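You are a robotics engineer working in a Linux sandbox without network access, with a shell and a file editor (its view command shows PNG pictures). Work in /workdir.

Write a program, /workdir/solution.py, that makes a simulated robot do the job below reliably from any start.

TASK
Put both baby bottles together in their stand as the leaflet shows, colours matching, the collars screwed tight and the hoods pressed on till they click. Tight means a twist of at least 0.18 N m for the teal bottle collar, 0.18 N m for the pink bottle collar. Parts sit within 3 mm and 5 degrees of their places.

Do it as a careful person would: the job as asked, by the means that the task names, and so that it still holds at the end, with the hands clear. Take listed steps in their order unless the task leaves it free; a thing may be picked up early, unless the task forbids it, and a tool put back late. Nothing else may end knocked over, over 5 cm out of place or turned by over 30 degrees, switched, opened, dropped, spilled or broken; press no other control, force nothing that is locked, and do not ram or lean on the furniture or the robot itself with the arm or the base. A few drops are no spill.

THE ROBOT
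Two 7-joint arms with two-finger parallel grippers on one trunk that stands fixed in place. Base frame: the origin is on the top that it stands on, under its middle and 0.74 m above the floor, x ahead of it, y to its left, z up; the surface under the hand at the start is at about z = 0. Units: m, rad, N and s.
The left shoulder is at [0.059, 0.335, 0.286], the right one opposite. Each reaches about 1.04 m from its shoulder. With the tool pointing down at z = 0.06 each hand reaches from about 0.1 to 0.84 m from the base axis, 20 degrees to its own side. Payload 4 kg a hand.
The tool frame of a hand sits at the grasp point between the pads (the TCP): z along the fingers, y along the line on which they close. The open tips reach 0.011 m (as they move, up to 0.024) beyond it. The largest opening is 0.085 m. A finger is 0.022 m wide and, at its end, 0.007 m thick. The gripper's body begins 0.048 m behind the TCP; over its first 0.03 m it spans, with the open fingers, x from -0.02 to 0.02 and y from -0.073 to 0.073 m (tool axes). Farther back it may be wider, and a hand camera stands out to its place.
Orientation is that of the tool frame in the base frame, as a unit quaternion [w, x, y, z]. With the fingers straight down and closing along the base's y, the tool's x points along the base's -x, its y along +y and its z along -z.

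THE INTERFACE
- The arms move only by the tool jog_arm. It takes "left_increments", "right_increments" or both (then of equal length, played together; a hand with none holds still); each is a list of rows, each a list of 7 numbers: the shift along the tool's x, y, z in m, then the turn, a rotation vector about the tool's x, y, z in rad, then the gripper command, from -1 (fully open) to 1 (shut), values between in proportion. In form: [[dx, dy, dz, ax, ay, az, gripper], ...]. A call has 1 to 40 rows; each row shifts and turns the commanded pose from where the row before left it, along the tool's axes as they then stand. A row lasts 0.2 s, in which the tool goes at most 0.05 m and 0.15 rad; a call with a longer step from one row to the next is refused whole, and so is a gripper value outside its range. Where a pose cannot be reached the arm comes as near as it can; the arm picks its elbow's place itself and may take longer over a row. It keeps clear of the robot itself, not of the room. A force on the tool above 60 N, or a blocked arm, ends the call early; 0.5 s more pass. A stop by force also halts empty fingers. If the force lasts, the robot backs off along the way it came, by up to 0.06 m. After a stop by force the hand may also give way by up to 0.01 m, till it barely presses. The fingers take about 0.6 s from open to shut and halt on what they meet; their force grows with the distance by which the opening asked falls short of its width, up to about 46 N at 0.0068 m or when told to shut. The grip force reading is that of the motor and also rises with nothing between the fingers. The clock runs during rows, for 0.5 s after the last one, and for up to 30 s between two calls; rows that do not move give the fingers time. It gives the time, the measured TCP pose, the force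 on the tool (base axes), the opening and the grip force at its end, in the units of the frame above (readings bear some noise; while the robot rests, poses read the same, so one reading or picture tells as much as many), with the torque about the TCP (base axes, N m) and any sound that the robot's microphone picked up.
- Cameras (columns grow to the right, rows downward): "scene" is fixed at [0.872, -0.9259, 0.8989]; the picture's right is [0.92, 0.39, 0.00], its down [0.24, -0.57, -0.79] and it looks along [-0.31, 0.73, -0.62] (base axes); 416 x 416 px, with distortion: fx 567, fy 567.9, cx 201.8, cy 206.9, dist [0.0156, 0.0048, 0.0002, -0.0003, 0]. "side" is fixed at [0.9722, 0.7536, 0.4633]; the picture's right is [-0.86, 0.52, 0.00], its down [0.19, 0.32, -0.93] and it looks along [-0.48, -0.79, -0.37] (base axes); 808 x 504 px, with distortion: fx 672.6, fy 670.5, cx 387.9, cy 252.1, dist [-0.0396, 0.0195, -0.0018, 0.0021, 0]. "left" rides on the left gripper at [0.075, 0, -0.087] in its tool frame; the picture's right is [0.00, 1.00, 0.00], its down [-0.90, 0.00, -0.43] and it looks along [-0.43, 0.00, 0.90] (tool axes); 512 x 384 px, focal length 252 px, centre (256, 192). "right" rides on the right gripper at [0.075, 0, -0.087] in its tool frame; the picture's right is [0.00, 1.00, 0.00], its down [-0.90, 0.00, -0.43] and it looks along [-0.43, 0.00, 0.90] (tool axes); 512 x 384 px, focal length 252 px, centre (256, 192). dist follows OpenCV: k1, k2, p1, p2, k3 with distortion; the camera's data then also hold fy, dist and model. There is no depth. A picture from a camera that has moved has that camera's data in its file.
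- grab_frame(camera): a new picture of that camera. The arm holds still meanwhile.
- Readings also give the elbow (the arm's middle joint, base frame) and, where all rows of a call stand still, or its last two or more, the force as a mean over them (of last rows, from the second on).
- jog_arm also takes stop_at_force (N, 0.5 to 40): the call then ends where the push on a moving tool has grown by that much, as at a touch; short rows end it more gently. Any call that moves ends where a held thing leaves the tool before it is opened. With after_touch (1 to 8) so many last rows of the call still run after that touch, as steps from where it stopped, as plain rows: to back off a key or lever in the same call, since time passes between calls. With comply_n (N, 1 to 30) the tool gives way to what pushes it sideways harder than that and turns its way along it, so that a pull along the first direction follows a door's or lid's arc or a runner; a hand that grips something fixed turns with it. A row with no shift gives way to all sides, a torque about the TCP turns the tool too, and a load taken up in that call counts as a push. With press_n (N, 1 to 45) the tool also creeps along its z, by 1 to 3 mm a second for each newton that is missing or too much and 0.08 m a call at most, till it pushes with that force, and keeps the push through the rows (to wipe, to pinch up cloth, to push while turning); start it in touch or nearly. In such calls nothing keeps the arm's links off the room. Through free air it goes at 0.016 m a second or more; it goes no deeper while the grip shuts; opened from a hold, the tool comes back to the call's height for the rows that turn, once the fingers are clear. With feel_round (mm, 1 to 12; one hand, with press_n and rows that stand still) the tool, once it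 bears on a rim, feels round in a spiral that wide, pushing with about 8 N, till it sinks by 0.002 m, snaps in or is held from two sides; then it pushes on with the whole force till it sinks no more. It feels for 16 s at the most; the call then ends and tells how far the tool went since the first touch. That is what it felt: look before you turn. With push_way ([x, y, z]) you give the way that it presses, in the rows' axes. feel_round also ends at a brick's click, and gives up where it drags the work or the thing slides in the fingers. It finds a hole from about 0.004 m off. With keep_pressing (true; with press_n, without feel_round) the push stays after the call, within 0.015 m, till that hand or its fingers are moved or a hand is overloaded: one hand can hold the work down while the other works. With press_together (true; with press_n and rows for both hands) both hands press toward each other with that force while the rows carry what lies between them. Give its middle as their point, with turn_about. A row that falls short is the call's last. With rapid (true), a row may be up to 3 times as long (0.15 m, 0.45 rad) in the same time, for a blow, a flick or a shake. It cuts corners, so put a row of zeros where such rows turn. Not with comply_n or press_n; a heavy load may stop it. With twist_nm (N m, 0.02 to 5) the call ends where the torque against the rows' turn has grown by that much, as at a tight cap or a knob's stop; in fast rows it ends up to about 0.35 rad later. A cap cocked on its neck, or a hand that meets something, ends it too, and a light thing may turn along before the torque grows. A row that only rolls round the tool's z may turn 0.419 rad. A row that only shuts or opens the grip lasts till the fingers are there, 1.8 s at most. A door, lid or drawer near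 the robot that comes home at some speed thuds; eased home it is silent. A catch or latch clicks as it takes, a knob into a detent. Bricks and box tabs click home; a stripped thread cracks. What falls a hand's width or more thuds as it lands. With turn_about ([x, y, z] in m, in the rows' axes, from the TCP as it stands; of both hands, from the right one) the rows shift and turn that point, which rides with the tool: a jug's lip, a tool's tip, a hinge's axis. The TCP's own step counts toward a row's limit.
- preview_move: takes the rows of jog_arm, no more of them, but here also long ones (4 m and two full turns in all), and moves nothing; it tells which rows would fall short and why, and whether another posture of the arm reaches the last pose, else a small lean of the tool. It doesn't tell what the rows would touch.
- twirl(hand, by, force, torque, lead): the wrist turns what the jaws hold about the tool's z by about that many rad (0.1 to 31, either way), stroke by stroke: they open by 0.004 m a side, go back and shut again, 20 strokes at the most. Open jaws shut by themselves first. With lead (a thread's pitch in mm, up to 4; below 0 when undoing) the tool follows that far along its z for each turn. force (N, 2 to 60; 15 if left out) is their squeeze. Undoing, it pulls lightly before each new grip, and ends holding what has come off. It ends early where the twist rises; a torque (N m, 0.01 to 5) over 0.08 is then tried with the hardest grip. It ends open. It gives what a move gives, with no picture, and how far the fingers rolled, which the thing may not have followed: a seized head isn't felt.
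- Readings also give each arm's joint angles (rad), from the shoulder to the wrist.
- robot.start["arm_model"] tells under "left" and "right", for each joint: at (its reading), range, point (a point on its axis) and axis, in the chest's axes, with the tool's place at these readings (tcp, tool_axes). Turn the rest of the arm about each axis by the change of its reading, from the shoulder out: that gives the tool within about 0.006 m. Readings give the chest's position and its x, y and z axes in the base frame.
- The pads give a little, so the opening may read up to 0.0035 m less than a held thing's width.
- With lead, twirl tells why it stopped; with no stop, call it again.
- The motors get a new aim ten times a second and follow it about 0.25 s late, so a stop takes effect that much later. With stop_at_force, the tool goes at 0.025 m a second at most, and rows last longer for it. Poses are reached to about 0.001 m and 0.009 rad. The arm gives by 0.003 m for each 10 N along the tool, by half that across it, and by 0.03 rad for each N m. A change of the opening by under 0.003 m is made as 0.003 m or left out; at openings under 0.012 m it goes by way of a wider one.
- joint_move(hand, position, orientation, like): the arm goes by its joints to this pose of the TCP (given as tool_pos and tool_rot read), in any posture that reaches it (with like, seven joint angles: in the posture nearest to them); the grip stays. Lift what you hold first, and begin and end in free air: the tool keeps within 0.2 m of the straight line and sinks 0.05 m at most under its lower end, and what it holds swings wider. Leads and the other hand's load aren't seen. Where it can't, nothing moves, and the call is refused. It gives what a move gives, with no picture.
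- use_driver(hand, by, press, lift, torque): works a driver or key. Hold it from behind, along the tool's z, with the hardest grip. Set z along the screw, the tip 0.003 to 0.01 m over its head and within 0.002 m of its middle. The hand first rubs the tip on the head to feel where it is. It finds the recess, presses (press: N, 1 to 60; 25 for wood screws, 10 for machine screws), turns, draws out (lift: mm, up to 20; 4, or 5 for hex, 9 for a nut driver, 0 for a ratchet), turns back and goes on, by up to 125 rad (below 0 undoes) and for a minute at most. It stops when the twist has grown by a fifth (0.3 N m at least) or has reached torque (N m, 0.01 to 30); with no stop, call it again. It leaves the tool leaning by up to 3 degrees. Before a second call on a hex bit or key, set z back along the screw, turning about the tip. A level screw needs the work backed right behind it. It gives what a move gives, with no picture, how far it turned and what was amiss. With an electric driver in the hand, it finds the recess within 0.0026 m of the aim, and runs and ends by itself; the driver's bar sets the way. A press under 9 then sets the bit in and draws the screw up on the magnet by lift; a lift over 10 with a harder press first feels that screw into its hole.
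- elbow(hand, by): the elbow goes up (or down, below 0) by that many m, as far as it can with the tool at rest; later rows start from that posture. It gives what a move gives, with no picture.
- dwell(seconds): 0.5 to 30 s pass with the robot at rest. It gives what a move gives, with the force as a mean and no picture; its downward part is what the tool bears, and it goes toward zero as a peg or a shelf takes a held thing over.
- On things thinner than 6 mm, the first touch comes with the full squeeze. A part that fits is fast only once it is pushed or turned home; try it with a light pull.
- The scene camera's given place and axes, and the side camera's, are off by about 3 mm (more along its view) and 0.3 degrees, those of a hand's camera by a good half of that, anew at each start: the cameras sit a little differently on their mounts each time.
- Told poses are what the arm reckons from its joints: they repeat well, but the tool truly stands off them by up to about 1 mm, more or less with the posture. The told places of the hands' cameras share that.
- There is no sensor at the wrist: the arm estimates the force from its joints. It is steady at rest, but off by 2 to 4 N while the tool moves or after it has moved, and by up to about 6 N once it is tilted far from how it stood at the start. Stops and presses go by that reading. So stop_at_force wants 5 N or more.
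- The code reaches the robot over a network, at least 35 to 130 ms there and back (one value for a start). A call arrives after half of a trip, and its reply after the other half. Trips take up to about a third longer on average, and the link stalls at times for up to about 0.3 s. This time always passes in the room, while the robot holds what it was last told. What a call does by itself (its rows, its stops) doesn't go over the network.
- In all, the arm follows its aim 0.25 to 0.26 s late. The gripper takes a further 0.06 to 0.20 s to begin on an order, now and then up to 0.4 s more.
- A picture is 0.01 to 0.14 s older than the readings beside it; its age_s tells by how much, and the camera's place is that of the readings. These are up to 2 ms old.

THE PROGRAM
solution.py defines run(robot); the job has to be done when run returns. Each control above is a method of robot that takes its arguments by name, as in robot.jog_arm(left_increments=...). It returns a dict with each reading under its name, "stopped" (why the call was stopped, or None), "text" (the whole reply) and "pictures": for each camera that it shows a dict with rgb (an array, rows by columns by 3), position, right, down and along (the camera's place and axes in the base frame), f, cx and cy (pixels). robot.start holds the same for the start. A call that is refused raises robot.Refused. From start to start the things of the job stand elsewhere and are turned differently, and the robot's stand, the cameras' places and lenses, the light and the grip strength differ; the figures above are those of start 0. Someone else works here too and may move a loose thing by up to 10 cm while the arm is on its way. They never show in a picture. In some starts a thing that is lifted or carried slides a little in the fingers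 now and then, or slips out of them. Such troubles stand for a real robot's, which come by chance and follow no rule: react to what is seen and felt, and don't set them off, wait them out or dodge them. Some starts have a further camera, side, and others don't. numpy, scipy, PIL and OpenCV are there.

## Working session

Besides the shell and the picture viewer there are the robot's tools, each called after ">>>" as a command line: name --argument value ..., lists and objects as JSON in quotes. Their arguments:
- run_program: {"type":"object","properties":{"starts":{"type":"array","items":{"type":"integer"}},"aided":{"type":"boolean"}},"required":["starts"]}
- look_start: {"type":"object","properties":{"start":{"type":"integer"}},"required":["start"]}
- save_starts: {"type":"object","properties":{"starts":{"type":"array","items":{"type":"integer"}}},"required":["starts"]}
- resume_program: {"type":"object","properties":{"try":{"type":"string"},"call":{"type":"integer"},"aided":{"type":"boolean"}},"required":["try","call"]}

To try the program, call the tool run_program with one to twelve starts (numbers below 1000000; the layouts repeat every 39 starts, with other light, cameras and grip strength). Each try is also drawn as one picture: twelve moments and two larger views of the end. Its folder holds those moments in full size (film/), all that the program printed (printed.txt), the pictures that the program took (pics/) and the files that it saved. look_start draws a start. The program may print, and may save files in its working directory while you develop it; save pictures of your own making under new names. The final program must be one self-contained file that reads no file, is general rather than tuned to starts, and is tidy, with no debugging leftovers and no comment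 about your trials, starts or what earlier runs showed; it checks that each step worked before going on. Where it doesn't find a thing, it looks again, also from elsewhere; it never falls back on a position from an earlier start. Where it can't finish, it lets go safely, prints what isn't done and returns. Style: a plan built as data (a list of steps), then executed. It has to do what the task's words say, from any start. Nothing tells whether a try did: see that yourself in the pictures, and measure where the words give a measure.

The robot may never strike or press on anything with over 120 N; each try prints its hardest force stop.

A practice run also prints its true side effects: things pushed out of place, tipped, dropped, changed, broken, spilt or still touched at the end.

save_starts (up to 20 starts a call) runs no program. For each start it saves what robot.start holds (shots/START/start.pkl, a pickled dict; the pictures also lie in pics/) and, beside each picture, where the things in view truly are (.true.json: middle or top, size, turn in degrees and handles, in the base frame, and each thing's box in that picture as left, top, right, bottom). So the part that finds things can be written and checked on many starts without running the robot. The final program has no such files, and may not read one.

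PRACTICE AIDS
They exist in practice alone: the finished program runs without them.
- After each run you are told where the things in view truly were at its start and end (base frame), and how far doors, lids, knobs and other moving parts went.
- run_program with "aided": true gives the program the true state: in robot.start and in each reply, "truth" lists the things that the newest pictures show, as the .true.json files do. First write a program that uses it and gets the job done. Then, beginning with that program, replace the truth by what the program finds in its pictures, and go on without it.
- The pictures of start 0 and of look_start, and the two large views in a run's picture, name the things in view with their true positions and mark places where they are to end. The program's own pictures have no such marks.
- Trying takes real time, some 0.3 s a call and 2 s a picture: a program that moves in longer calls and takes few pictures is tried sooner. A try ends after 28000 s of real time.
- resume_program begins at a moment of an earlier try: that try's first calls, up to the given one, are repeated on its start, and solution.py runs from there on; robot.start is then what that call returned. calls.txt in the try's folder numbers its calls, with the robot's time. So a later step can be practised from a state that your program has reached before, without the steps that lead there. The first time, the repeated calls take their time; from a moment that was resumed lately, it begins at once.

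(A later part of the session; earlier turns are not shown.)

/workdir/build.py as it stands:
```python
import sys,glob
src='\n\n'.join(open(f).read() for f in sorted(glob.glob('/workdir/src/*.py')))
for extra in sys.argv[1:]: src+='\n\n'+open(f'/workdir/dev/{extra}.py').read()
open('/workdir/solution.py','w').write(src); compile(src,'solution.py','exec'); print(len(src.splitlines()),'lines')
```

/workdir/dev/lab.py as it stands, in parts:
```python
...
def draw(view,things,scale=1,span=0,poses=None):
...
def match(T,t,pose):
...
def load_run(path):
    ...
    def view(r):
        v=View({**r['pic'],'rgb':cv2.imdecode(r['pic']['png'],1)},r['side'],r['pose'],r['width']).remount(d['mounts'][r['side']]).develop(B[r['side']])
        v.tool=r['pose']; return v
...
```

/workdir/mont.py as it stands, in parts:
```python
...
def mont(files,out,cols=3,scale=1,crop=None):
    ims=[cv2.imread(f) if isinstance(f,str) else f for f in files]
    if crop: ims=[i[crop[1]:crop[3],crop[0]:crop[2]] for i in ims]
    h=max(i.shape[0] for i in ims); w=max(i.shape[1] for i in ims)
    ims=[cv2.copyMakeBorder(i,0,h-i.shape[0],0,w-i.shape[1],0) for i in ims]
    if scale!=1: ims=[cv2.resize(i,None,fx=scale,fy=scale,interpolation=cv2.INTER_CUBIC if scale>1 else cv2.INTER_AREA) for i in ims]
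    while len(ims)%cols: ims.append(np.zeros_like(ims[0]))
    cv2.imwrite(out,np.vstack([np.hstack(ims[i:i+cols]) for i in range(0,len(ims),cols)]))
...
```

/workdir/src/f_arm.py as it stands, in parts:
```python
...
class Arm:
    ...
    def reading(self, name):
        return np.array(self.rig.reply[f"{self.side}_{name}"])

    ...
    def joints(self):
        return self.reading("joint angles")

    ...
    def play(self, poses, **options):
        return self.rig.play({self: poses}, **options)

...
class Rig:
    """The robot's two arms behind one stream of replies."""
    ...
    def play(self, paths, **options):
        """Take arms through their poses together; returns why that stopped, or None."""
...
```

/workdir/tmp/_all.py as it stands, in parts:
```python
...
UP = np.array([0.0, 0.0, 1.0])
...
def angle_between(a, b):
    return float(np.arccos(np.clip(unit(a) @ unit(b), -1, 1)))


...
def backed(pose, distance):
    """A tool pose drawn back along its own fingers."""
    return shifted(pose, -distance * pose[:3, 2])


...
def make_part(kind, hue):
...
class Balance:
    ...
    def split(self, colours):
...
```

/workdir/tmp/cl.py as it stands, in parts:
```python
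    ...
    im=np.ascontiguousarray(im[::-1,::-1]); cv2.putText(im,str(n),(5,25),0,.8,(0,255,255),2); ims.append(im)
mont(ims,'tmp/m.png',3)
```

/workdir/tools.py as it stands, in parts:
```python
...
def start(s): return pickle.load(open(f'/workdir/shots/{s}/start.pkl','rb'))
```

>>> run_program --starts '[1,9,22,11]' --aided true

```text
start 1: the program ran to its end; ended at 693 s after 482 calls; force stops 0; side effects: none; picture: runs/019_start1/film.png
truly, at the start (base frame, m): bottle stand middle [0.477, -0.068, 0.015], turned -23.0 degrees; teal baby bottle middle [0.417, -0.197, 0.058], turned 177.0 degrees; bottle vent middle [0.421, -0.326, 0.063], turned 88.0 degrees; bottle nipple middle [0.632, -0.385, 0.027], turned 23.0 degrees; pink baby bottle middle [0.523, 0.189, 0.058], turned -165.0 degrees; bottle vent middle [0.459, 0.252, 0.063], turned 94.0 degrees; bottle nipple middle [0.424, 0.157, 0.03], turned 138.0 degrees; teal bottle collar middle [0.518, -0.234, 0.02], turned 88.0 degrees; teal bottle hood middle [0.548, -0.363, 0.034], turned -85.0 degrees; pink bottle collar middle [0.603, 0.314, 0.019], turned -175.0 degrees; pink bottle hood middle [0.636, 0.21, 0.034], turned 157.0 degrees; left bottle parts board middle [0.507, -0.279, 0.041], turned 88.0 degrees; baby bottle leaflet middle [0.211, 0.063, 0.133], turned 94.0 degrees; right bottle parts board middle [0.547, 0.207, 0.041], turned 94.0 degrees
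truly, at the end (base frame, m): bottle stand middle [0.486, -0.063, 0.015], turned -25.0 degrees; teal baby bottle middle [0.436, -0.039, 0.056], turned -10.0 degrees; bottle vent middle [0.436, -0.039, 0.079], turned -45.0 degrees; bottle nipple middle [0.436, -0.039, 0.128], turned -97.0 degrees; pink baby bottle middle [0.537, -0.085, 0.056], turned -43.0 degrees; bottle vent middle [0.537, -0.085, 0.079], turned -145.0 degrees; bottle nipple middle [0.537, -0.086, 0.128], turned -49.0 degrees; teal bottle collar middle [0.436, -0.039, 0.104], turned -130.0 degrees; teal bottle hood middle [0.436, -0.039, 0.133], turned -30.0 degrees; pink bottle collar middle [0.537, -0.085, 0.104], turned -166.0 degrees; pink bottle hood middle [0.537, -0.085, 0.133], turned 128.0 degrees; orange t-shirt middle [0.333, 0.492, 0.033], its own corners (two of the hem, then the upper outer ends) [[0.388, 0.523, 0.006], [0.377, 0.457, 0.006], [0.352, 0.408, 0.008], [0.305, 0.516, 0.005]], the middle of its top edge [0.333, 0.43, 0.031], 21% lying open; small laundry bin middle [0.345, 0.485, 0.038], turned 90.0 degrees; left bottle parts board middle [0.507, -0.279, 0.041], turned 89.0 degrees; right bottle parts board middle [0.547, 0.207, 0.041], turned 94.0 degrees
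setback: the right arm fell short
setback: the right arm fell short
setback: the right arm fell short
setback: the right arm fell short
setback: the right arm fell short
setback: the right arm fell short
setback: the right arm fell short
done: both bottles are put together

start 9: the program ran to its end; ended at 580 s after 425 calls; force stops 0; side effects: none; picture: runs/019_start9/film.png
truly, at the start (base frame, m): bottle stand middle [0.516, 0.01, 0.015], turned 168.0 degrees; teal baby bottle middle [0.417, -0.176, 0.058], turned -16.0 degrees; bottle vent middle [0.435, -0.312, 0.063], turned 91.0 degrees; bottle nipple middle [0.584, -0.356, 0.03], turned -10.0 degrees; pink baby bottle middle [0.351, 0.066, 0.026], turned -26.0 degrees; bottle vent middle [0.42, 0.277, 0.063], turned 91.0 degrees; bottle nipple middle [0.5, 0.319, 0.03], turned 67.0 degrees; teal bottle collar middle [0.592, -0.173, 0.02], turned 116.0 degrees; teal bottle hood middle [0.524, -0.285, 0.034], turned 114.0 degrees; pink bottle collar middle [0.645, 0.145, 0.016], turned 8.0 degrees; pink bottle hood middle [0.634, 0.294, 0.034], turned -165.0 degrees; right bottle parts board middle [0.506, 0.228, 0.041], turned 91.0 degrees; left bottle parts board middle [0.519, -0.26, 0.041], turned 91.0 degrees; baby bottle leaflet middle [0.218, -0.008, 0.133], turned 96.0 degrees; small laundry bin middle [0.345, 0.485, 0.038], turned 90.0 degrees; orange t-shirt middle [0.333, 0.492, 0.033], its own corners (two of the hem, then the upper outer ends) [[0.388, 0.523, 0.006], [0.377, 0.457, 0.006], [0.352, 0.408, 0.008], [0.305, 0.516, 0.005]], the middle of its top edge [0.333, 0.43, 0.031], 21% lying open
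truly, at the end (base frame, m): bottle stand middle [0.518, 0.011, 0.015], turned 168.0 degrees; teal baby bottle middle [0.572, 0.0, 0.056], turned 144.0 degrees; bottle vent middle [0.572, 0.001, 0.079], turned -74.0 degrees; bottle nipple middle [0.572, 0.001, 0.128], turned 175.0 degrees; pink baby bottle middle [0.358, 0.065, 0.049], turned 43.0 degrees; bottle vent middle [0.42, 0.277, 0.063], turned 91.0 degrees; bottle nipple middle [0.5, 0.319, 0.03], turned 67.0 degrees; teal bottle collar middle [0.572, 0.0, 0.104], turned 90.0 degrees; teal bottle hood middle [0.572, 0.0, 0.133], turned 136.0 degrees; pink bottle collar middle [0.645, 0.145, 0.016], turned 8.0 degrees; pink bottle hood middle [0.634, 0.294, 0.034], turned -165.0 degrees; orange t-shirt middle [0.333, 0.492, 0.033], its own corners (two of the hem, then the upper outer ends) [[0.388, 0.523, 0.006], [0.377, 0.457, 0.006], [0.352, 0.408, 0.008], [0.305, 0.516, 0.005]], the middle of its top edge [0.333, 0.43, 0.031], 21% lying open; small laundry bin middle [0.345, 0.485, 0.038], turned 90.0 degrees; left bottle parts board middle [0.519, -0.26, 0.041], turned 91.0 degrees; right bottle parts board middle [0.506, 0.228, 0.041], turned 91.0 degrees
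setback: the pink bottle doesn't go in
setback: the pink bottle doesn't go in
setback: the pink bottle doesn't go in
setback: the pink bottle doesn't go in
setback: the pink bottle doesn't go in
setback: the pink bottle doesn't go in
setback: the pink bottle doesn't go in
setback: the right arm fell short
setback: the right arm fell short
setback: the right arm fell short
setback: the right arm fell short
setback: the right arm fell short
setback: the right arm fell short
setback: the right arm fell short
not done: set in the pink bottle; set in the pink vent; set in the pink nipple; set in the pink collar; screw tight the pink collar; set in the pink hood; press on the pink hood

start 22: the program ran to its end; ended at 732 s after 525 calls; force stops 0; side effects: none; picture: runs/019_start22/film.png
truly, at the start (base frame, m): bottle stand middle [0.504, -0.007, 0.015], turned 159.0 degrees; teal baby bottle middle [0.431, -0.172, 0.058], turned -117.0 degrees; bottle vent middle [0.448, -0.321, 0.063], turned 82.0 degrees; bottle nipple middle [0.419, -0.38, 0.027], turned -90.0 degrees; pink baby bottle middle [0.351, 0.088, 0.026], turned -8.0 degrees; bottle vent middle [0.435, 0.28, 0.063], turned 90.0 degrees; bottle nipple middle [0.576, 0.28, 0.03], turned -4.0 degrees; teal bottle collar middle [0.628, -0.19, 0.018], turned -55.0 degrees; teal bottle hood middle [0.51, -0.234, 0.034], turned 169.0 degrees; pink bottle collar middle [0.657, 0.296, 0.018], turned -133.0 degrees; pink bottle hood middle [0.638, 0.142, 0.032], turned -30.0 degrees; left bottle parts board middle [0.539, -0.283, 0.041], turned 82.0 degrees; right bottle parts board middle [0.52, 0.23, 0.041], turned 90.0 degrees; baby bottle leaflet middle [0.232, 0.042, 0.133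], turned 89.0 degrees; small laundry bin middle [0.345, 0.485, 0.038], turned 90.0 degrees; orange t-shirt middle [0.333, 0.492, 0.033], its own corners (two of the hem, then the upper outer ends) [[0.388, 0.523, 0.006], [0.377, 0.457, 0.006], [0.352, 0.408, 0.008], [0.305, 0.516, 0.005]], the middle of its top edge [0.333, 0.43, 0.031], 21% lying open
truly, at the end (base frame, m): bottle stand middle [0.511, -0.004, 0.015], turned 160.0 degrees; teal baby bottle middle [0.563, -0.022, 0.056], turned 76.0 degrees; bottle vent middle [0.563, -0.021, 0.079], turned -62.0 degrees; pink baby bottle middle [0.46, 0.014, 0.056], turned 152.0 degrees; bottle vent middle [0.46, 0.014, 0.079], turned -143.0 degrees; bottle nipple middle [0.46, 0.014, 0.128], turned 107.0 degrees; teal bottle collar middle [0.563, -0.022, 0.104], turned -82.0 degrees; teal bottle hood middle [0.563, -0.022, 0.133], turned -174.0 degrees; pink bottle collar middle [0.46, 0.014, 0.104], turned 145.0 degrees; pink bottle hood middle [0.46, 0.014, 0.133], turned -49.0 degrees; orange t-shirt middle [0.333, 0.492, 0.033], its own corners (two of the hem, then the upper outer ends) [[0.388, 0.523, 0.006], [0.377, 0.457, 0.006], [0.352, 0.408, 0.008], [0.305, 0.516, 0.005]], the middle of its top edge [0.333, 0.43, 0.031], 21% lying open; small laundry bin middle [0.345, 0.485, 0.038], turned 90.0 degrees; left bottle parts board middle [0.539, -0.283, 0.041], turned 82.0 degrees; right bottle parts board middle [0.52, 0.23, 0.041], turned 90.0 degrees
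setback: the right arm fell short
setback: the right arm fell short
setback: the right arm fell short
setback: the right arm fell short
setback: the right arm fell short
setback: the right arm fell short
setback: the right arm fell short
setback: the right arm fell short
setback: the right arm fell short
done: both bottles are put together

start 11: the program ran to its end; ended at 722 s after 504 calls; force stops 0; side effects: none; picture: runs/019_start11/film.png
truly, at the start (base frame, m): bottle stand middle [0.519, -0.004, 0.015], turned -153.0 degrees; teal baby bottle middle [0.31, -0.019, 0.058], turned 53.0 degrees; bottle vent middle [0.208, -0.096, 0.063], turned 39.0 degrees; bottle nipple middle [0.21, -0.194, 0.028], turned -100.0 degrees; pink baby bottle middle [0.672, 0.256, 0.058], turned 5.0 degrees; bottle vent middle [0.625, 0.311, 0.063], turned 45.0 degrees; bottle nipple middle [0.665, 0.124, 0.03], turned -113.0 degrees; teal bottle collar middle [0.41, -0.163, 0.02], turned 48.0 degrees; teal bottle hood middle [0.358, -0.249, 0.034], turned -44.0 degrees; pink bottle collar middle [0.625, 0.177, 0.02], turned 45.0 degrees; pink bottle hood middle [0.817, 0.194, 0.03], turned -89.0 degrees; baby bottle leaflet middle [0.318, 0.295, 0.133], turned 45.0 degrees; left bottle parts board middle [0.3, -0.131, 0.041], turned 39.0 degrees; right bottle parts board middle [0.649, 0.216, 0.041], turned 45.0 degrees
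truly, at the end (base frame, m): bottle stand middle [0.529, -0.005, 0.015], turned -159.0 degrees; teal baby bottle middle [0.58, 0.014, 0.056], turned -36.0 degrees; bottle vent middle [0.58, 0.013, 0.079], turned -69.0 degrees; bottle nipple middle [0.58, 0.013, 0.128], turned -95.0 degrees; pink baby bottle middle [0.478, -0.023, 0.056], turned 129.0 degrees; bottle vent middle [0.478, -0.024, 0.079], turned 157.0 degrees; bottle nipple middle [0.479, -0.024, 0.128], turned 36.0 degrees; teal bottle collar middle [0.58, 0.014, 0.104], turned -90.0 degrees; teal bottle hood middle [0.358, -0.249, 0.034], turned -44.0 degrees; pink bottle collar middle [0.478, -0.023, 0.104], turned -9.0 degrees; pink bottle hood middle [0.478, -0.023, 0.133], turned -122.0 degrees; baby bottle leaflet middle [0.318, 0.295, 0.133], turned 45.0 degrees; orange t-shirt middle [0.724, 0.537, 0.033], its own corners (two of the hem, then the upper outer ends) [[0.785, 0.52, 0.006], [0.731, 0.481, 0.006], [0.678, 0.464, 0.008], [0.722, 0.573, 0.005]], the middle of its top edge [0.681, 0.493, 0.031], 21% lying open; small laundry bin middle [0.728, 0.524, 0.038], turned 45.0 degrees; right bottle parts board middle [0.649, 0.216, 0.041], turned 45.0 degrees
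setback: the teal collar doesn't go in
setback: the left arm fell short
setback: the left arm fell short
setback: the left arm fell short
setback: the left arm fell short
setback: the left arm fell short
setback: the left arm fell short
setback: the left arm fell short
not done: screw tight the teal collar; set in the teal hood; press on the teal hood
```

```bash
cd /workdir && grep -E "SETBACK|square|STOP|stroke|HEARD" runs/019_start1/log.txt | cut -c1-200 | head -40; echo; sed -n 1,45p runs/019_start9/log.txt | cut -c1-200
```

```text
  55.4 #43   square left [-0.   0.2  0.4  1.5 -0.1  1.4  0.1] [-0.5  0.2 -0.2  1.5  0.   1.4 -0. ]
 288.1 #214   stroke 32 z 133.6 sunk 2.6 twist 0.02 w 0.0752 [ 0.8  0.7  0.6  1.5 -0.4  1.1 -1.8]
 311.5 #225   stroke 32 z 130.7 sunk 2.7 twist 0.05 w 0.0752 [ 0.9  0.8  0.7  1.5 -0.5  1.1 -2.1]
 334.9 #236   stroke 32 z 130.5 sunk 0.0 twist 0.51 w 0.0752 [ 0.9  0.8  0.7  1.5 -0.6  1.1 -2.2]
 396.4 #278   stroke 32 z 133.5 sunk 2.5 twist 0.01 w 0.0756 [ 1.1  0.6  0.7  1.7 -0.5  1.  -1.8]
 418.7 #289   stroke 32 z 130.5 sunk 2.6 twist -0.06 w 0.0756 [ 1.2  0.7  0.8  1.7 -0.6  1.  -2.1]
 441.4 #300   stroke 32 z 130.5 sunk 0.0 twist 0.44 w 0.0752 [ 1.2  0.7  0.9  1.7 -0.6  1.  -2.1]
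 494.9 #338    HEARD ['heard: snap']
 498.8 #340 SETBACK the right arm fell short | 0.97 0.98 0.66 [(0.0741, 0.1), (0.0, 39.2)]
 523.4 #357 SETBACK the right arm fell short | 0.98 0.98 0.76 [(0.084, 0.1), (0.0, 40.5)]
 546.8 #374 SETBACK the right arm fell short | 0.98 0.98 0.78 [(0.084, 0.0), (0.0, 37.1)]
 570.6 #391 SETBACK the right arm fell short | 0.98 0.98 0.76 [(0.084, 0.1), (0.0, 41.1)]
 593.9 #408 SETBACK the right arm fell short | 0.98 0.97 0.78 [(0.084, 0.1), (0.0, 40.6)]
 617.5 #425 SETBACK the right arm fell short | 0.98 0.98 0.78 [(0.084, 0.0), (0.0, 39.1)]
 641.0 #442 SETBACK the right arm fell short | 0.98 0.97 0.79 [(0.084, 0.1), (0.0, 40.8)]
 685.8 #479    HEARD ['heard: snap']

  12.4 #15 survey {'left': array([-1.7, -1. , -0.5,  1.1, -2.8, -1.5]), 'right': array([ 0.4, -0.2, -1.4,  0.1,  2.7, -1.8])} []
  12.4 #15 SET_IN pink bottle loose [array([-0. ,  0. , -0.3,  1.8,  0. ,  1.4, -0.2]), array([ 0.3,  0. , -0. ,  1.8,  0. ,  1.4, -0.2])]
  20.9 #16   grasp op 20 left yaw -116 lean 1 rows 10 slant 90
  26.8 #20   confirm pink bottle 2 err 1.0 1.2 0.2 tilt 90/90 0.76 0.69
  26.8 #20   grasp op 20 left yaw -116 lean 1 rows 4 slant 90
  29.1 #22   confirm pink bottle 3 err 1.0 1.0 0.5 tilt 90/90 0.70 0.57
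  33.3 #24   feel short 0.2 F [-0.6 -0.7  2.4]
  34.5 #26   in hand err -0.0 1.0 0.5 tilt 90/90 0.66 0.64 0.66 0.63 0.64 0.56 0.63 0.69 w 0.0511 gf 41.9
  36.5 #27   HANDOVER left
  39.6 #29   in hand err 0.6 1.1 -0.4 tilt 44/45 0.20 0.21 0.21 0.27 0.18 0.11 0.19 0.23 w 0.0511 gf 41.6
  42.4 #31   in hand err 0.6 2.1 -0.4 tilt 44/45 0.24 0.23 0.24 0.27 0.21 0.12 0.16 0.25 w 0.0511 gf 41.5
  46.6 #33   feel short 0.7 F [-0.7  1.   0.9]
  59.0 #38   square left [-1.2  0.5 -1.4  1.5  0.5  1.6 -0.5] [-0.5  0.2 -0.2  1.5  0.   1.4 -0. ]
  61.1 #40   in hand err -2.0 0.4 2.7 tilt 4/0 0.07 0.07 0.07 0.51 0.32 0.12 0.10 0.48 w 0.0511 gf 41.1 SLID [-5.6 -2.  -4.2] 5 deg
  63.1 #42   in hand err -1.2 1.0 2.9 tilt 5/0 0.39 0.39 0.39 0.48 0.31 0.11 0.13 0.33 w 0.0511 gf 42.0
  63.1 #42   confirm stand 2 err -1.5 1.2 0.0 tilt 0/0 0.97 0.97
  63.1 #42   stack [0. 0. 0.] 0.97
  63.1 #42   lower right slant 5
  65.2 #44   in hand err -1.9 0.8 2.9 tilt 0/5 0.44 0.44 0.44 0.42 0.32 0.12 0.13 0.41 w 0.0511 gf 42.3
  69.9 #47   feel short 23.7 F [ 1.2 -0.3  2. ] foot z 28.0
  71.0 #48 SETBACK the pink bottle doesn't go in | 0.12 0.13 0.41 [(0.0721, 0.0), (0.0511, 41.9)]
  74.8 #52 SET_IN pink bottle held [array([-0.5,  0.2, -0.2,  1.5,  0. ,  1.4, -0. ]), array([ 0.9,  0.6,  0.2,  1.4, -0.1,  1.1, -0.7])]
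  76.5 #54   in hand err -1.6 0.7 2.6 tilt 5/0 0.46 0.43 0.46 0.44 0.27 0.15 0.16 0.34 w 0.0511 gf 42.1
  78.7 #56   in hand err -1.6 0.2 3.4 tilt 4/0 0.43 0.43 0.43 0.48 0.32 0.16 0.10 0.34 w 0.0511 gf 41.5
  78.7 #56   confirm stand 2 err -1.4 1.2 0.0 tilt 0/0 0.97 0.98
  78.7 #56   stack [0. 0. 0.] 0.98
  78.7 #56   lower right slant 5
  80.8 #58   in hand err -1.9 0.5 3.2 tilt 0/4 0.42 0.41 0.42 0.43 0.32 0.13 0.15 0.42 w 0.0511 gf 41.2
  85.5 #61   feel short 24.5 F [ 0.4 -0.7  0.1] foot z 28.8
  86.5 #62 SETBACK the pink bottle doesn't go in | 0.13 0.15 0.42 [(0.0819, 0.0), (0.0511, 42.1)]
  90.7 #66 SET_IN pink bottle held [array([-0.5,  0.2, -0.2,  1.5,  0. ,  1.4, -0. ]), array([ 0.9,  0.6,  0.2,  1.4, -0.1,  1.1, -0.7])]
  92.3 #68   in hand err -1.6 0.7 3.0 tilt 5/0 0.48 0.48 0.48 0.38 0.29 0.14 0.13 0.35 w 0.0511 gf 41.8
  94.3 #70   in hand err -2.0 0.2 2.7 tilt 5/0 0.37 0.39 0.39 0.44 0.24 0.13 0.14 0.37 w 0.0508 gf 42.1
  94.3 #70   confirm stand 2 err -1.5 1.0 0.0 tilt 0/0 0.96 0.96
  94.3 #70   stack [0. 0. 0.] 0.96
  94.3 #70   lower right slant 5
  96.4 #72   in hand err -1.8 -0.1 2.5 tilt 0/5 0.39 0.43 0.43 0.47 0.27 0.11 0.11 0.37 w 0.0508 gf 42.3
 100.9 #75   feel short 25.0 F [-1.3 -0.2  1.3] foot z 29.3
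 101.9 #76 SETBACK the pink bottle doesn't go in | 0.11 0.11 0.37 [(0.0847, 0.0), (0.0508, 41.9)]
 105.5 #80 SET_IN pink bottle held [array([-0.5,  0.2, -0.2,  1.5,  0. ,  1.4, -0. ]), array([ 0.9,  0.6,  0.2,  1.4, -0.1,  1. , -0.7])]
 107.3 #82   in hand err -1.9 -0.2 3.6 tilt 5/0 0.37 0.39 0.39 0.45 0.29 0.13 0.17 0.32 w 0.0508 gf 41.8
 109.3 #84   in hand err -1.7 0.2 2.7 tilt 5/0 0.44 0.49 0.49 0.46 0.28 0.20 0.12 0.36 w 0.0508 gf 42.1
 109.3 #84   confirm stand 2 err -1.4 1.1 0.0 tilt 0/0 0.97 0.96
 109.3 #84   stack [0. 0. 0.] 0.96
 109.3 #84   lower right slant 5
```

```bash
cd /workdir && grep -A200 "SET_IN teal collar" runs/019_start11/log.txt | cut -c1-200 | head -48; tail -12 runs/019_start1/calls.txt | cut -c1-250
```

```text
 333.6 #237 SET_IN teal collar loose [array([-0.1,  0.2,  0.3,  1.5, -0.1,  1.4,  0.1]), array([ 1. ,  0.6,  0.7,  1.5, -0.4,  1.2, -2.2])]
 333.6 #237   grasp op 20 right yaw 77 lean 0 rows 5 slant 0
 337.3 #241   confirm teal collar 2 err -1.6 -0.1 -0.4 tilt 0/0 0.89 0.93
 337.3 #241   grasp op 20 right yaw 75 lean 0 rows 3 slant 0
 339.0 #243   confirm teal collar 3 err -1.7 -0.2 -0.3 tilt 0/0 0.92 0.98
 343.0 #245   feel short 0.7 F [ 1.5 -0.7  0.7]
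 344.2 #247   in hand err 0.3 -0.2 -0.3 tilt 0/0 0.44 0.44 0.44 0.57 0.59 0.49 0.47 0.62 w 0.055 gf 39.3
 350.8 #250   in hand err 0.6 0.5 -0.1 tilt 0/0 0.49 0.49 0.49 0.59 0.57 0.12 0.61 0.59 w 0.055 gf 38.8
 352.7 #252   in hand err -1.3 0.0 -5.0 tilt 20/0 0.45 0.45 0.45 0.64 0.74 0.72 0.73 0.67 w 0.055 gf 38.5 SLID [-4.8 -0.7  4.3] 19 deg
 352.7 #252   confirm stand 2 err -0.7 1.4 0.0 tilt 0/0 0.97 0.97
 352.7 #252   stack [-1.3  0.9  0. ] 0.87 err -0.9 0.1 0.0 tilt 0/0
 352.7 #252   lower right slant 20
 354.4 #254   in hand err 0.1 0.9 -4.6 tilt 0/20 0.48 0.48 0.48 0.41 0.55 0.19 0.15 0.41 w 0.055 gf 38.8
 360.1 #256   feel short 13.2 F [1.  0.2 0. ] foot z 110.2
 361.2 #257 SETBACK the teal collar doesn't go in | 0.19 0.15 0.41 [(0.0753, 0.0), (0.055, 38.5)]
 364.9 #261 SET_IN teal collar held [array([-0.1,  0.2,  0.3,  1.5, -0.1,  1.4,  0.1]), array([ 0.7,  0.5,  0.1,  1.4,  0. ,  0.9, -0.1])]
 366.4 #263   in hand err -1.4 -0.3 -4.4 tilt 19/6 0.67 0.67 0.67 0.63 0.62 0.36 0.62 0.66 w 0.055 gf 38.8
 368.1 #265   in hand err -1.3 0.1 -4.7 tilt 20/6 0.64 0.64 0.64 0.66 0.60 0.29 0.32 0.68 w 0.055 gf 38.7
 368.1 #265   confirm stand 2 err -1.1 1.4 0.0 tilt 0/0 0.97 0.98
 368.1 #265   stack [-1.8  0.5  0. ] 0.86 err -0.7 0.7 0.0 tilt 0/0
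 368.1 #265   lower right slant 20
 369.8 #267   in hand err -0.6 0.6 -5.4 tilt 0/14 0.46 0.46 0.46 0.50 0.51 0.18 0.11 0.71 w 0.055 gf 38.8
 375.8 #269   feel short 6.6 F [ 1.3 -0.2  1. ] foot z 103.6
 381.3 #275   seat True 0.83 fit err -0.3 0.2 0.2 tilt 3/0 off [-0.3  0.  -0.4]
 381.3 #275 SCREW_TIGHT teal collar seated [array([-0.1,  0.2,  0.3,  1.5, -0.1,  1.4,  0.1]), array([ 0.5,  0.7,  0. ,  1.2, -0. ,  1.3,  0.1])]
 388.9 #280   confirm stand 2 err 1.5 1.1 0.0 tilt 0/0 0.97 0.98
 388.9 #280   stack [-0.8  0.5  0. ] 0.51 err 1.7 0.5 0.6 tilt 0/0
 396.2 #284   feel short 0.3 F [ 2.6 -0.7 -0.7]
 410.2 #291   stroke 32 z 133.5 sunk 2.5 twist 0.05 w 0.0757 [ 0.3  0.9 -0.6  1.2  0.5  1.2  1.9]
 411.1 #292 SETBACK the left arm fell short | 0.97 0.98 0.51 [(0.0757, 0.1), (0.0757, 0.1)]
 416.3 #297 SCREW_TIGHT teal collar seated [array([ 0.3,  0.8, -0.7,  0.9,  0.5,  1.5,  2. ]), array([-0.1,  0.2,  0.3,  1.5, -0.1,  1.4,  0.1])]
 421.9 #301   confirm stand 2 err 0.9 0.7 0.0 tilt 0/0 0.97 0.97
 421.9 #301   stack [ 0.4 -0.1 -0. ] 0.51 err 1.5 1.2 2.6 tilt 0/0
 429.9 #305   feel short 0.8 F [ 3.8 -0.3 -1.3]
 435.3 #309   feel short 0.7 F [ 1.4 -0.5 -1.2]
 449.7 #316   stroke 32 z 130.7 sunk 3.2 twist 0.06 w 0.0757 [ 0.2  0.9 -0.7  1.1  0.6  1.2  1.9]
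 450.7 #317 SETBACK the left arm fell short | 0.97 0.97 0.51 [(0.0757, 0.1), (0.085, 0.1)]
 455.4 #322 SCREW_TIGHT teal collar seated [array([ 0.2,  0.8, -0.7,  1. ,  0.5,  1.5,  2. ]), array([-0.1,  0.2,  0.3,  1.5, -0.1,  1.4,  0.1])]
 461.2 #326   confirm stand 2 err 1.2 1.3 0.0 tilt 0/0 0.96 0.97
 461.2 #326   stack [ 0.7  0.4 -0. ] 0.40 err 1.3 0.9 5.6 tilt 0/0
 468.5 #330   feel short 1.1 F [ 3.3 -0.9 -1.1]
 472.9 #334   feel short 0.4 F [ 2.2 -0.7  0. ]
 477.6 #338   feel short 0.7 F [ 2.3 -0.4 -1.5]
 491.8 #345   stroke 32 z 130.3 sunk 0.2 twist 0.39 w 0.0757 [ 0.2  1.  -0.8  1.1  0.7  1.3  1.9]
 492.8 #346 SETBACK the left arm fell short | 0.96 0.97 0.40 [(0.0757, 0.1), (0.085, 0.0)]
 497.5 #351 SCREW_TIGHT teal collar seated [array([ 0.2,  0.9, -0.8,  1. ,  0.6,  1.5,  2. ]), array([-0.1,  0.2,  0.3,  1.5, -0.1,  1.4,  0.1])]
 503.3 #355   confirm stand 2 err 1.9 0.8 0.0 tilt 0/0 0.96 0.97
 503.3 #355   stack [-0.7  0.6 -0. ] 0.39 err 0.9 0.8 6.6 tilt 0/0
471 678.4 s jog_arm
472 678.5 s grab_frame
473 679.5 s jog_arm
474 679.6 s grab_frame
475 681.2 s jog_arm
476 681.2 s grab_frame
477 682.8 s jog_arm
478 685.8 s jog_arm
479 687.9 s jog_arm
480 688.7 s jog_arm
481 689.7 s jog_arm
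482 692.6 s jog_arm
```

```bash
cd /workdir && cat > tmp/s1.py <<'E'
from dev.lab import *
for run in sys.argv[1:]:
    d=pk(f'runs/{run}/views.pkl'); last=None; out=[]
    for r in d['views']:
        if not r['load']: last=None; continue
        k,h,seat=r['load'][:3]; t=make_part(k,h)
        if last!=(k,h,r['side']): seat0=seat; last=(k,h,r['side']); out.append(f'\n{run} #{r["call"]} {h} {k} {r["side"][0]}:'); prev=None
        pose=r['pose']@seat0; e,x=match(r['truth'],t,pose)
        e=-r['pose'][:3,:3].T@e; dt=x['tilt']-np.degrees(angle_between(pose[:3,2],UP))
        v=np.r_[e,dt]
        if prev is None or np.abs(v-prev).max()>1.2: out.append(f' [#{r["call"]} {e[0]:.1f} {e[1]:.1f} {e[2]:.1f} t{dt:.0f}]'); prev=v
    print(''.join(out))
E
python3 -m tmp.s1 019_start1 019_start9 019_start22 019_start11 | cut -c1-220
```

```text
019_start1 #26 pink bottle l: [#26 -0.7 0.2 0.2 t-0]
019_start1 #53 teal bottle r: [#53 -1.3 0.5 0.1 t-0]
019_start1 #79 pink vent l: [#79 -0.8 0.1 -0.4 t-0]
019_start1 #105 teal vent r: [#105 0.8 0.9 -0.4 t-0]
019_start1 #131 pink nipple l: [#131 -0.2 1.1 0.1 t1] [#134 -0.7 -0.2 -0.2 t1]
019_start1 #157 teal nipple r: [#157 1.0 0.3 0.7 t-1] [#160 0.4 0.2 0.1 t1] [#164 0.6 0.2 0.5 t3]
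019_start1 #183 pink collar l: [#183 -0.2 0.7 0.8 t1]
019_start1 #248 teal collar r: [#248 1.6 -0.3 -0.5 t-0]
019_start1 #313 pink hood l: [#313 -0.2 0.4 0.2 t-0]
019_start1 #457 teal hood r: [#457 -0.4 1.0 0.2 t-0]

019_start9 #26 pink bottle l: [#26 -0.8 0.5 0.5 t0]
019_start9 #40 pink bottle r: [#40 0.0 0.1 -1.3 t-1] [#44 -0.3 0.4 -1.0 t1] [#96 -0.7 -0.1 -1.1 t-1]
019_start9 #152 teal bottle r: [#152 0.4 0.2 -0.3 t-0]
019_start9 #177 teal vent r: [#177 0.8 0.8 -0.5 t-0] [#184 0.8 0.9 0.7 t-0]
019_start9 #202 teal nipple r: [#202 0.7 0.5 0.0 t1]
019_start9 #227 teal collar r: [#227 0.6 0.3 -0.5 t-0]
019_start9 #291 teal hood r: [#291 1.1 0.4 0.1 t-0]

019_start22 #26 pink bottle l: [#26 0.9 -0.2 1.8 t1]
019_start22 #39 pink bottle r: [#39 0.1 -0.3 0.8 t1]
019_start22 #61 teal bottle r: [#61 1.4 -0.3 -0.1 t-0]
019_start22 #87 pink vent l: [#87 0.1 -0.3 -0.5 t-0] [#92 -0.3 -0.0 1.9 t-1]
019_start22 #113 teal vent r: [#113 1.3 0.1 -0.5 t-0]
019_start22 #139 pink nipple l: [#139 0.3 0.2 0.0 t-0]
019_start22 #167 teal nipple r: [#167 -0.4 0.5 -0.1 t0]
019_start22 #193 pink collar l: [#193 0.2 -0.0 0.1 t0]
019_start22 #259 teal collar r: [#259 1.1 -0.4 0.1 t1]
019_start22 #356 pink hood l: [#356 0.7 0.3 0.0 t-1] [#363 0.4 -0.0 -0.2 t1]
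019_start22 #392 teal hood r: [#392 1.3 0.3 0.1 t-0]

019_start11 #26 pink bottle l: [#26 -0.8 0.3 0.4 t-0]
019_start11 #52 teal bottle r: [#52 -0.8 0.3 -0.1 t-0]
019_start11 #78 pink vent l: [#78 -0.8 0.9 -0.4 t-0]
019_start11 #104 teal vent r: [#104 -0.6 -0.1 -0.5 t-0]
019_start11 #130 pink nipple l: [#130 -0.8 0.3 0.0 t-0]
019_start11 #156 teal nipple l: [#156 0.3 0.2 0.4 t-3] [#163 0.7 0.5 0.8 t3]
019_start11 #182 pink collar l: [#182 -0.6 0.1 -0.1 t-0]
019_start11 #247 teal collar r: [#247 -0.1 0.1 -0.3 t-0] [#263 0.0 0.1 0.5 t6] [#267 0.7 0.5 -0.1 t-5]
019_start11 #477 pink hood l: [#477 -0.8 -0.1 0.7 t0]
```

```bash
cd /workdir && cat > dev/p1.py <<'E'
def run(robot):
    np.set_printoptions(precision=4,suppress=True)
    rig=Rig(robot); arm=rig.arms[1]; arm.asked=0.0
    def st(n): print(n,arm.pose[:3,3],arm.reading('force'),arm.joints.round(2),rig.reply['stopped'])
    st('start'); print(robot.start['text'][-600:])
    arm.play([arm.pose]); st('still')
    print(arm.play([backed(arm.pose,0.0114)])); st('eased')
    arm.play([arm.pose]); st('still')
    g=backed(arm.pose,.02); print(g[:3,3]); print(arm.play([g,g])); st('up')
    arm.play([arm.pose]); st('still')
E
python3 build.py p1; grep -B6 -m1 "SETBACK" runs/019_start1/log.txt | cut -c1-200
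```

```text
1865 lines
 485.8 #333   stack [0.4 0.1 0. ] 0.66 err -0.0 1.3 0.0 tilt 0/0
 490.6 #335   feel short 5.0 F [ 0.8  1.1 -1.2]
 492.7 #336   press 20 z 183.0 F [-1.4 -1.2 18.9] T [-0.18  0.18  0.07] w 0.0 j7 -0.01 
 494.9 #337   press 30 z 182.6 F [-5.  -2.3 30.6] T [-0.25  0.23  0.01] w 0.0 j7 -0.01 
 494.9 #338    HEARD ['heard: snap']
 497.1 #338   press 38 z 181.8 F [-7.4 -2.4 36.9] T [-0.34  0.23  0.01] w 0.0 j7 -0.01 
 498.8 #340 SETBACK the right arm fell short | 0.97 0.98 0.66 [(0.0741, 0.1), (0.0, 39.2)]
```

>>> resume_program --try "019_start1" --call 338 --aided true

```text
start 1: the program ran to its end; ended at 501 s after 5 calls; force stops 0; side effects: none; picture: runs/020_start1/film.png
truly, at the start (base frame, m): bottle stand middle [0.477, -0.068, 0.015], turned -23.0 degrees; teal baby bottle middle [0.417, -0.197, 0.058], turned 177.0 degrees; bottle vent middle [0.421, -0.326, 0.063], turned 88.0 degrees; bottle nipple middle [0.632, -0.385, 0.027], turned 23.0 degrees; pink baby bottle middle [0.523, 0.189, 0.058], turned -165.0 degrees; bottle vent middle [0.459, 0.252, 0.063], turned 94.0 degrees; bottle nipple middle [0.424, 0.157, 0.03], turned 138.0 degrees; teal bottle collar middle [0.518, -0.234, 0.02], turned 88.0 degrees; teal bottle hood middle [0.548, -0.363, 0.034], turned -85.0 degrees; pink bottle collar middle [0.603, 0.314, 0.019], turned -175.0 degrees; pink bottle hood middle [0.636, 0.21, 0.034], turned 157.0 degrees; left bottle parts board middle [0.507, -0.279, 0.041], turned 88.0 degrees; baby bottle leaflet middle [0.211, 0.063, 0.133], turned 94.0 degrees; right bottle parts board middle [0.547, 0.207, 0.041], turned 94.0 degrees
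truly, at the end (base frame, m): bottle stand middle [0.483, -0.065, 0.015], turned -25.0 degrees; teal baby bottle middle [0.432, -0.041, 0.056], turned -11.0 degrees; bottle vent middle [0.432, -0.041, 0.079], turned -46.0 degrees; bottle nipple middle [0.433, -0.041, 0.128], turned -97.0 degrees; pink baby bottle middle [0.533, -0.088, 0.056], turned -43.0 degrees; bottle vent middle [0.534, -0.087, 0.079], turned -146.0 degrees; bottle nipple middle [0.534, -0.088, 0.128], turned -50.0 degrees; teal bottle collar middle [0.432, -0.041, 0.104], turned -130.0 degrees; teal bottle hood middle [0.548, -0.363, 0.034], turned -85.0 degrees; pink bottle collar middle [0.533, -0.088, 0.104], turned -167.0 degrees; pink bottle hood middle [0.533, -0.088, 0.133], turned 127.0 degrees; left bottle parts board middle [0.507, -0.279, 0.041], turned 89.0 degrees; orange t-shirt middle [0.333, 0.492, 0.033], its own corners (two of the hem, then the upper outer ends) [[0.388, 0.523, 0.006], [0.377, 0.457, 0.006], [0.352, 0.408, 0.008], [0.305, 0.516, 0.005]], the middle of its top edge [0.333, 0.43, 0.031], 21% lying open; small laundry bin middle [0.345, 0.485, 0.038], turned 90.0 degrees; right bottle parts board middle [0.547, 0.207, 0.041], turned 94.0 degrees; baby bottle leaflet middle [0.211, 0.063, 0.133], turned 94.0 degrees
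start [ 0.5347 -0.0846  0.182 ] [-7.4 -2.4 36.9] [ 0.46  0.63 -0.02  1.39  0.02  1.11 -0.01] None
059, 1.435, 0.079]
left_elbow: [0.153, 0.344, 0.696]
right_tool_pos: [0.5347, -0.0846, 0.182]
right_tool_rot: [-0.001, 0.972, 0.237, 0.006]
right_force: [-7.4, -2.4, 36.9]
right_mean force: [-7.18, -2.73, 36.54]
right_wrist_torque: [-0.34, 0.23, 0.01]
right_grip_width: 0.0
right_grasp_force: 40.8
right_joint angles: [0.461, 0.628, -0.024, 1.388, 0.017, 1.114, -0.01]
right_elbow: [0.284, -0.225, 0.626]
right joints allow a turn about the tool's z of: [3.84, -3.84]
chest position: [-0.0001, -0.0001, 0.2856]
chest axes: [[1.0, 0.0, 0.0007], [0.0, 1.0, -0.0001], [-0.0007, 0.0001, 1.0]]
heard: snap
still [ 0.5347 -0.0846  0.182 ] [-7.4 -2.4 36.8] [ 0.46  0.63 -0.02  1.39  0.02  1.11 -0.01] None
None
eased [ 0.5343 -0.0849  0.1819] [-3.7 -0.6 19.2] [ 0.46  0.63 -0.02  1.39  0.02  1.11 -0.01] None
still [ 0.5344 -0.0849  0.1819] [-3.7 -0.6 19.4] [ 0.46  0.63 -0.02  1.39  0.02  1.11 -0.01] None
[ 0.5342 -0.085   0.2019]
the right arm fell short
up [ 0.5325 -0.0859  0.1882] [-0.3 -0.1 -1.6] [ 0.46  0.62 -0.03  1.38  0.02  1.14 -0.01] None
still [ 0.5327 -0.0858  0.1885] [-0.3 -0.1 -1.5] [ 0.46  0.62 -0.03  1.38  0.02  1.14 -0.01] None
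```

```bash
cd /workdir && cat > tmp/s2.py <<'E'
from dev.lab import *
ims=[]
for spec in sys.argv[1:]:
    run,calls=spec.split(':'); R,view=load_run(run); seat0={}
    for r in R:
        if r['load']: seat0.setdefault((r['load'][:2],r['side']),r['load'][2])
        if r['load'] and str(r['call']) in calls.split(','):
            v=view(r); k,h=r['load'][:2]; t=make_part(k,h); t.pose=r['pose']@seat0[r['load'][:2],r['side']]
            im=draw(v,[t],2,4)[200:768,230:800]; im=cv2.resize(im,None,fx=.56,fy=.56,interpolation=cv2.INTER_AREA); cv2.putText(im,f"{run[4:]} {r['call']}",(5,20),0,.6,(0,255,255),2); ims.append(im)
mont(ims,'tmp/m.png',5)
E
python3 -m tmp.s2 019_start9:26,29,40,42,152,159,177,184,202,209,291,298 019_start11:247,250,252,254,130,137,477,484
```

```text
(no output)
```

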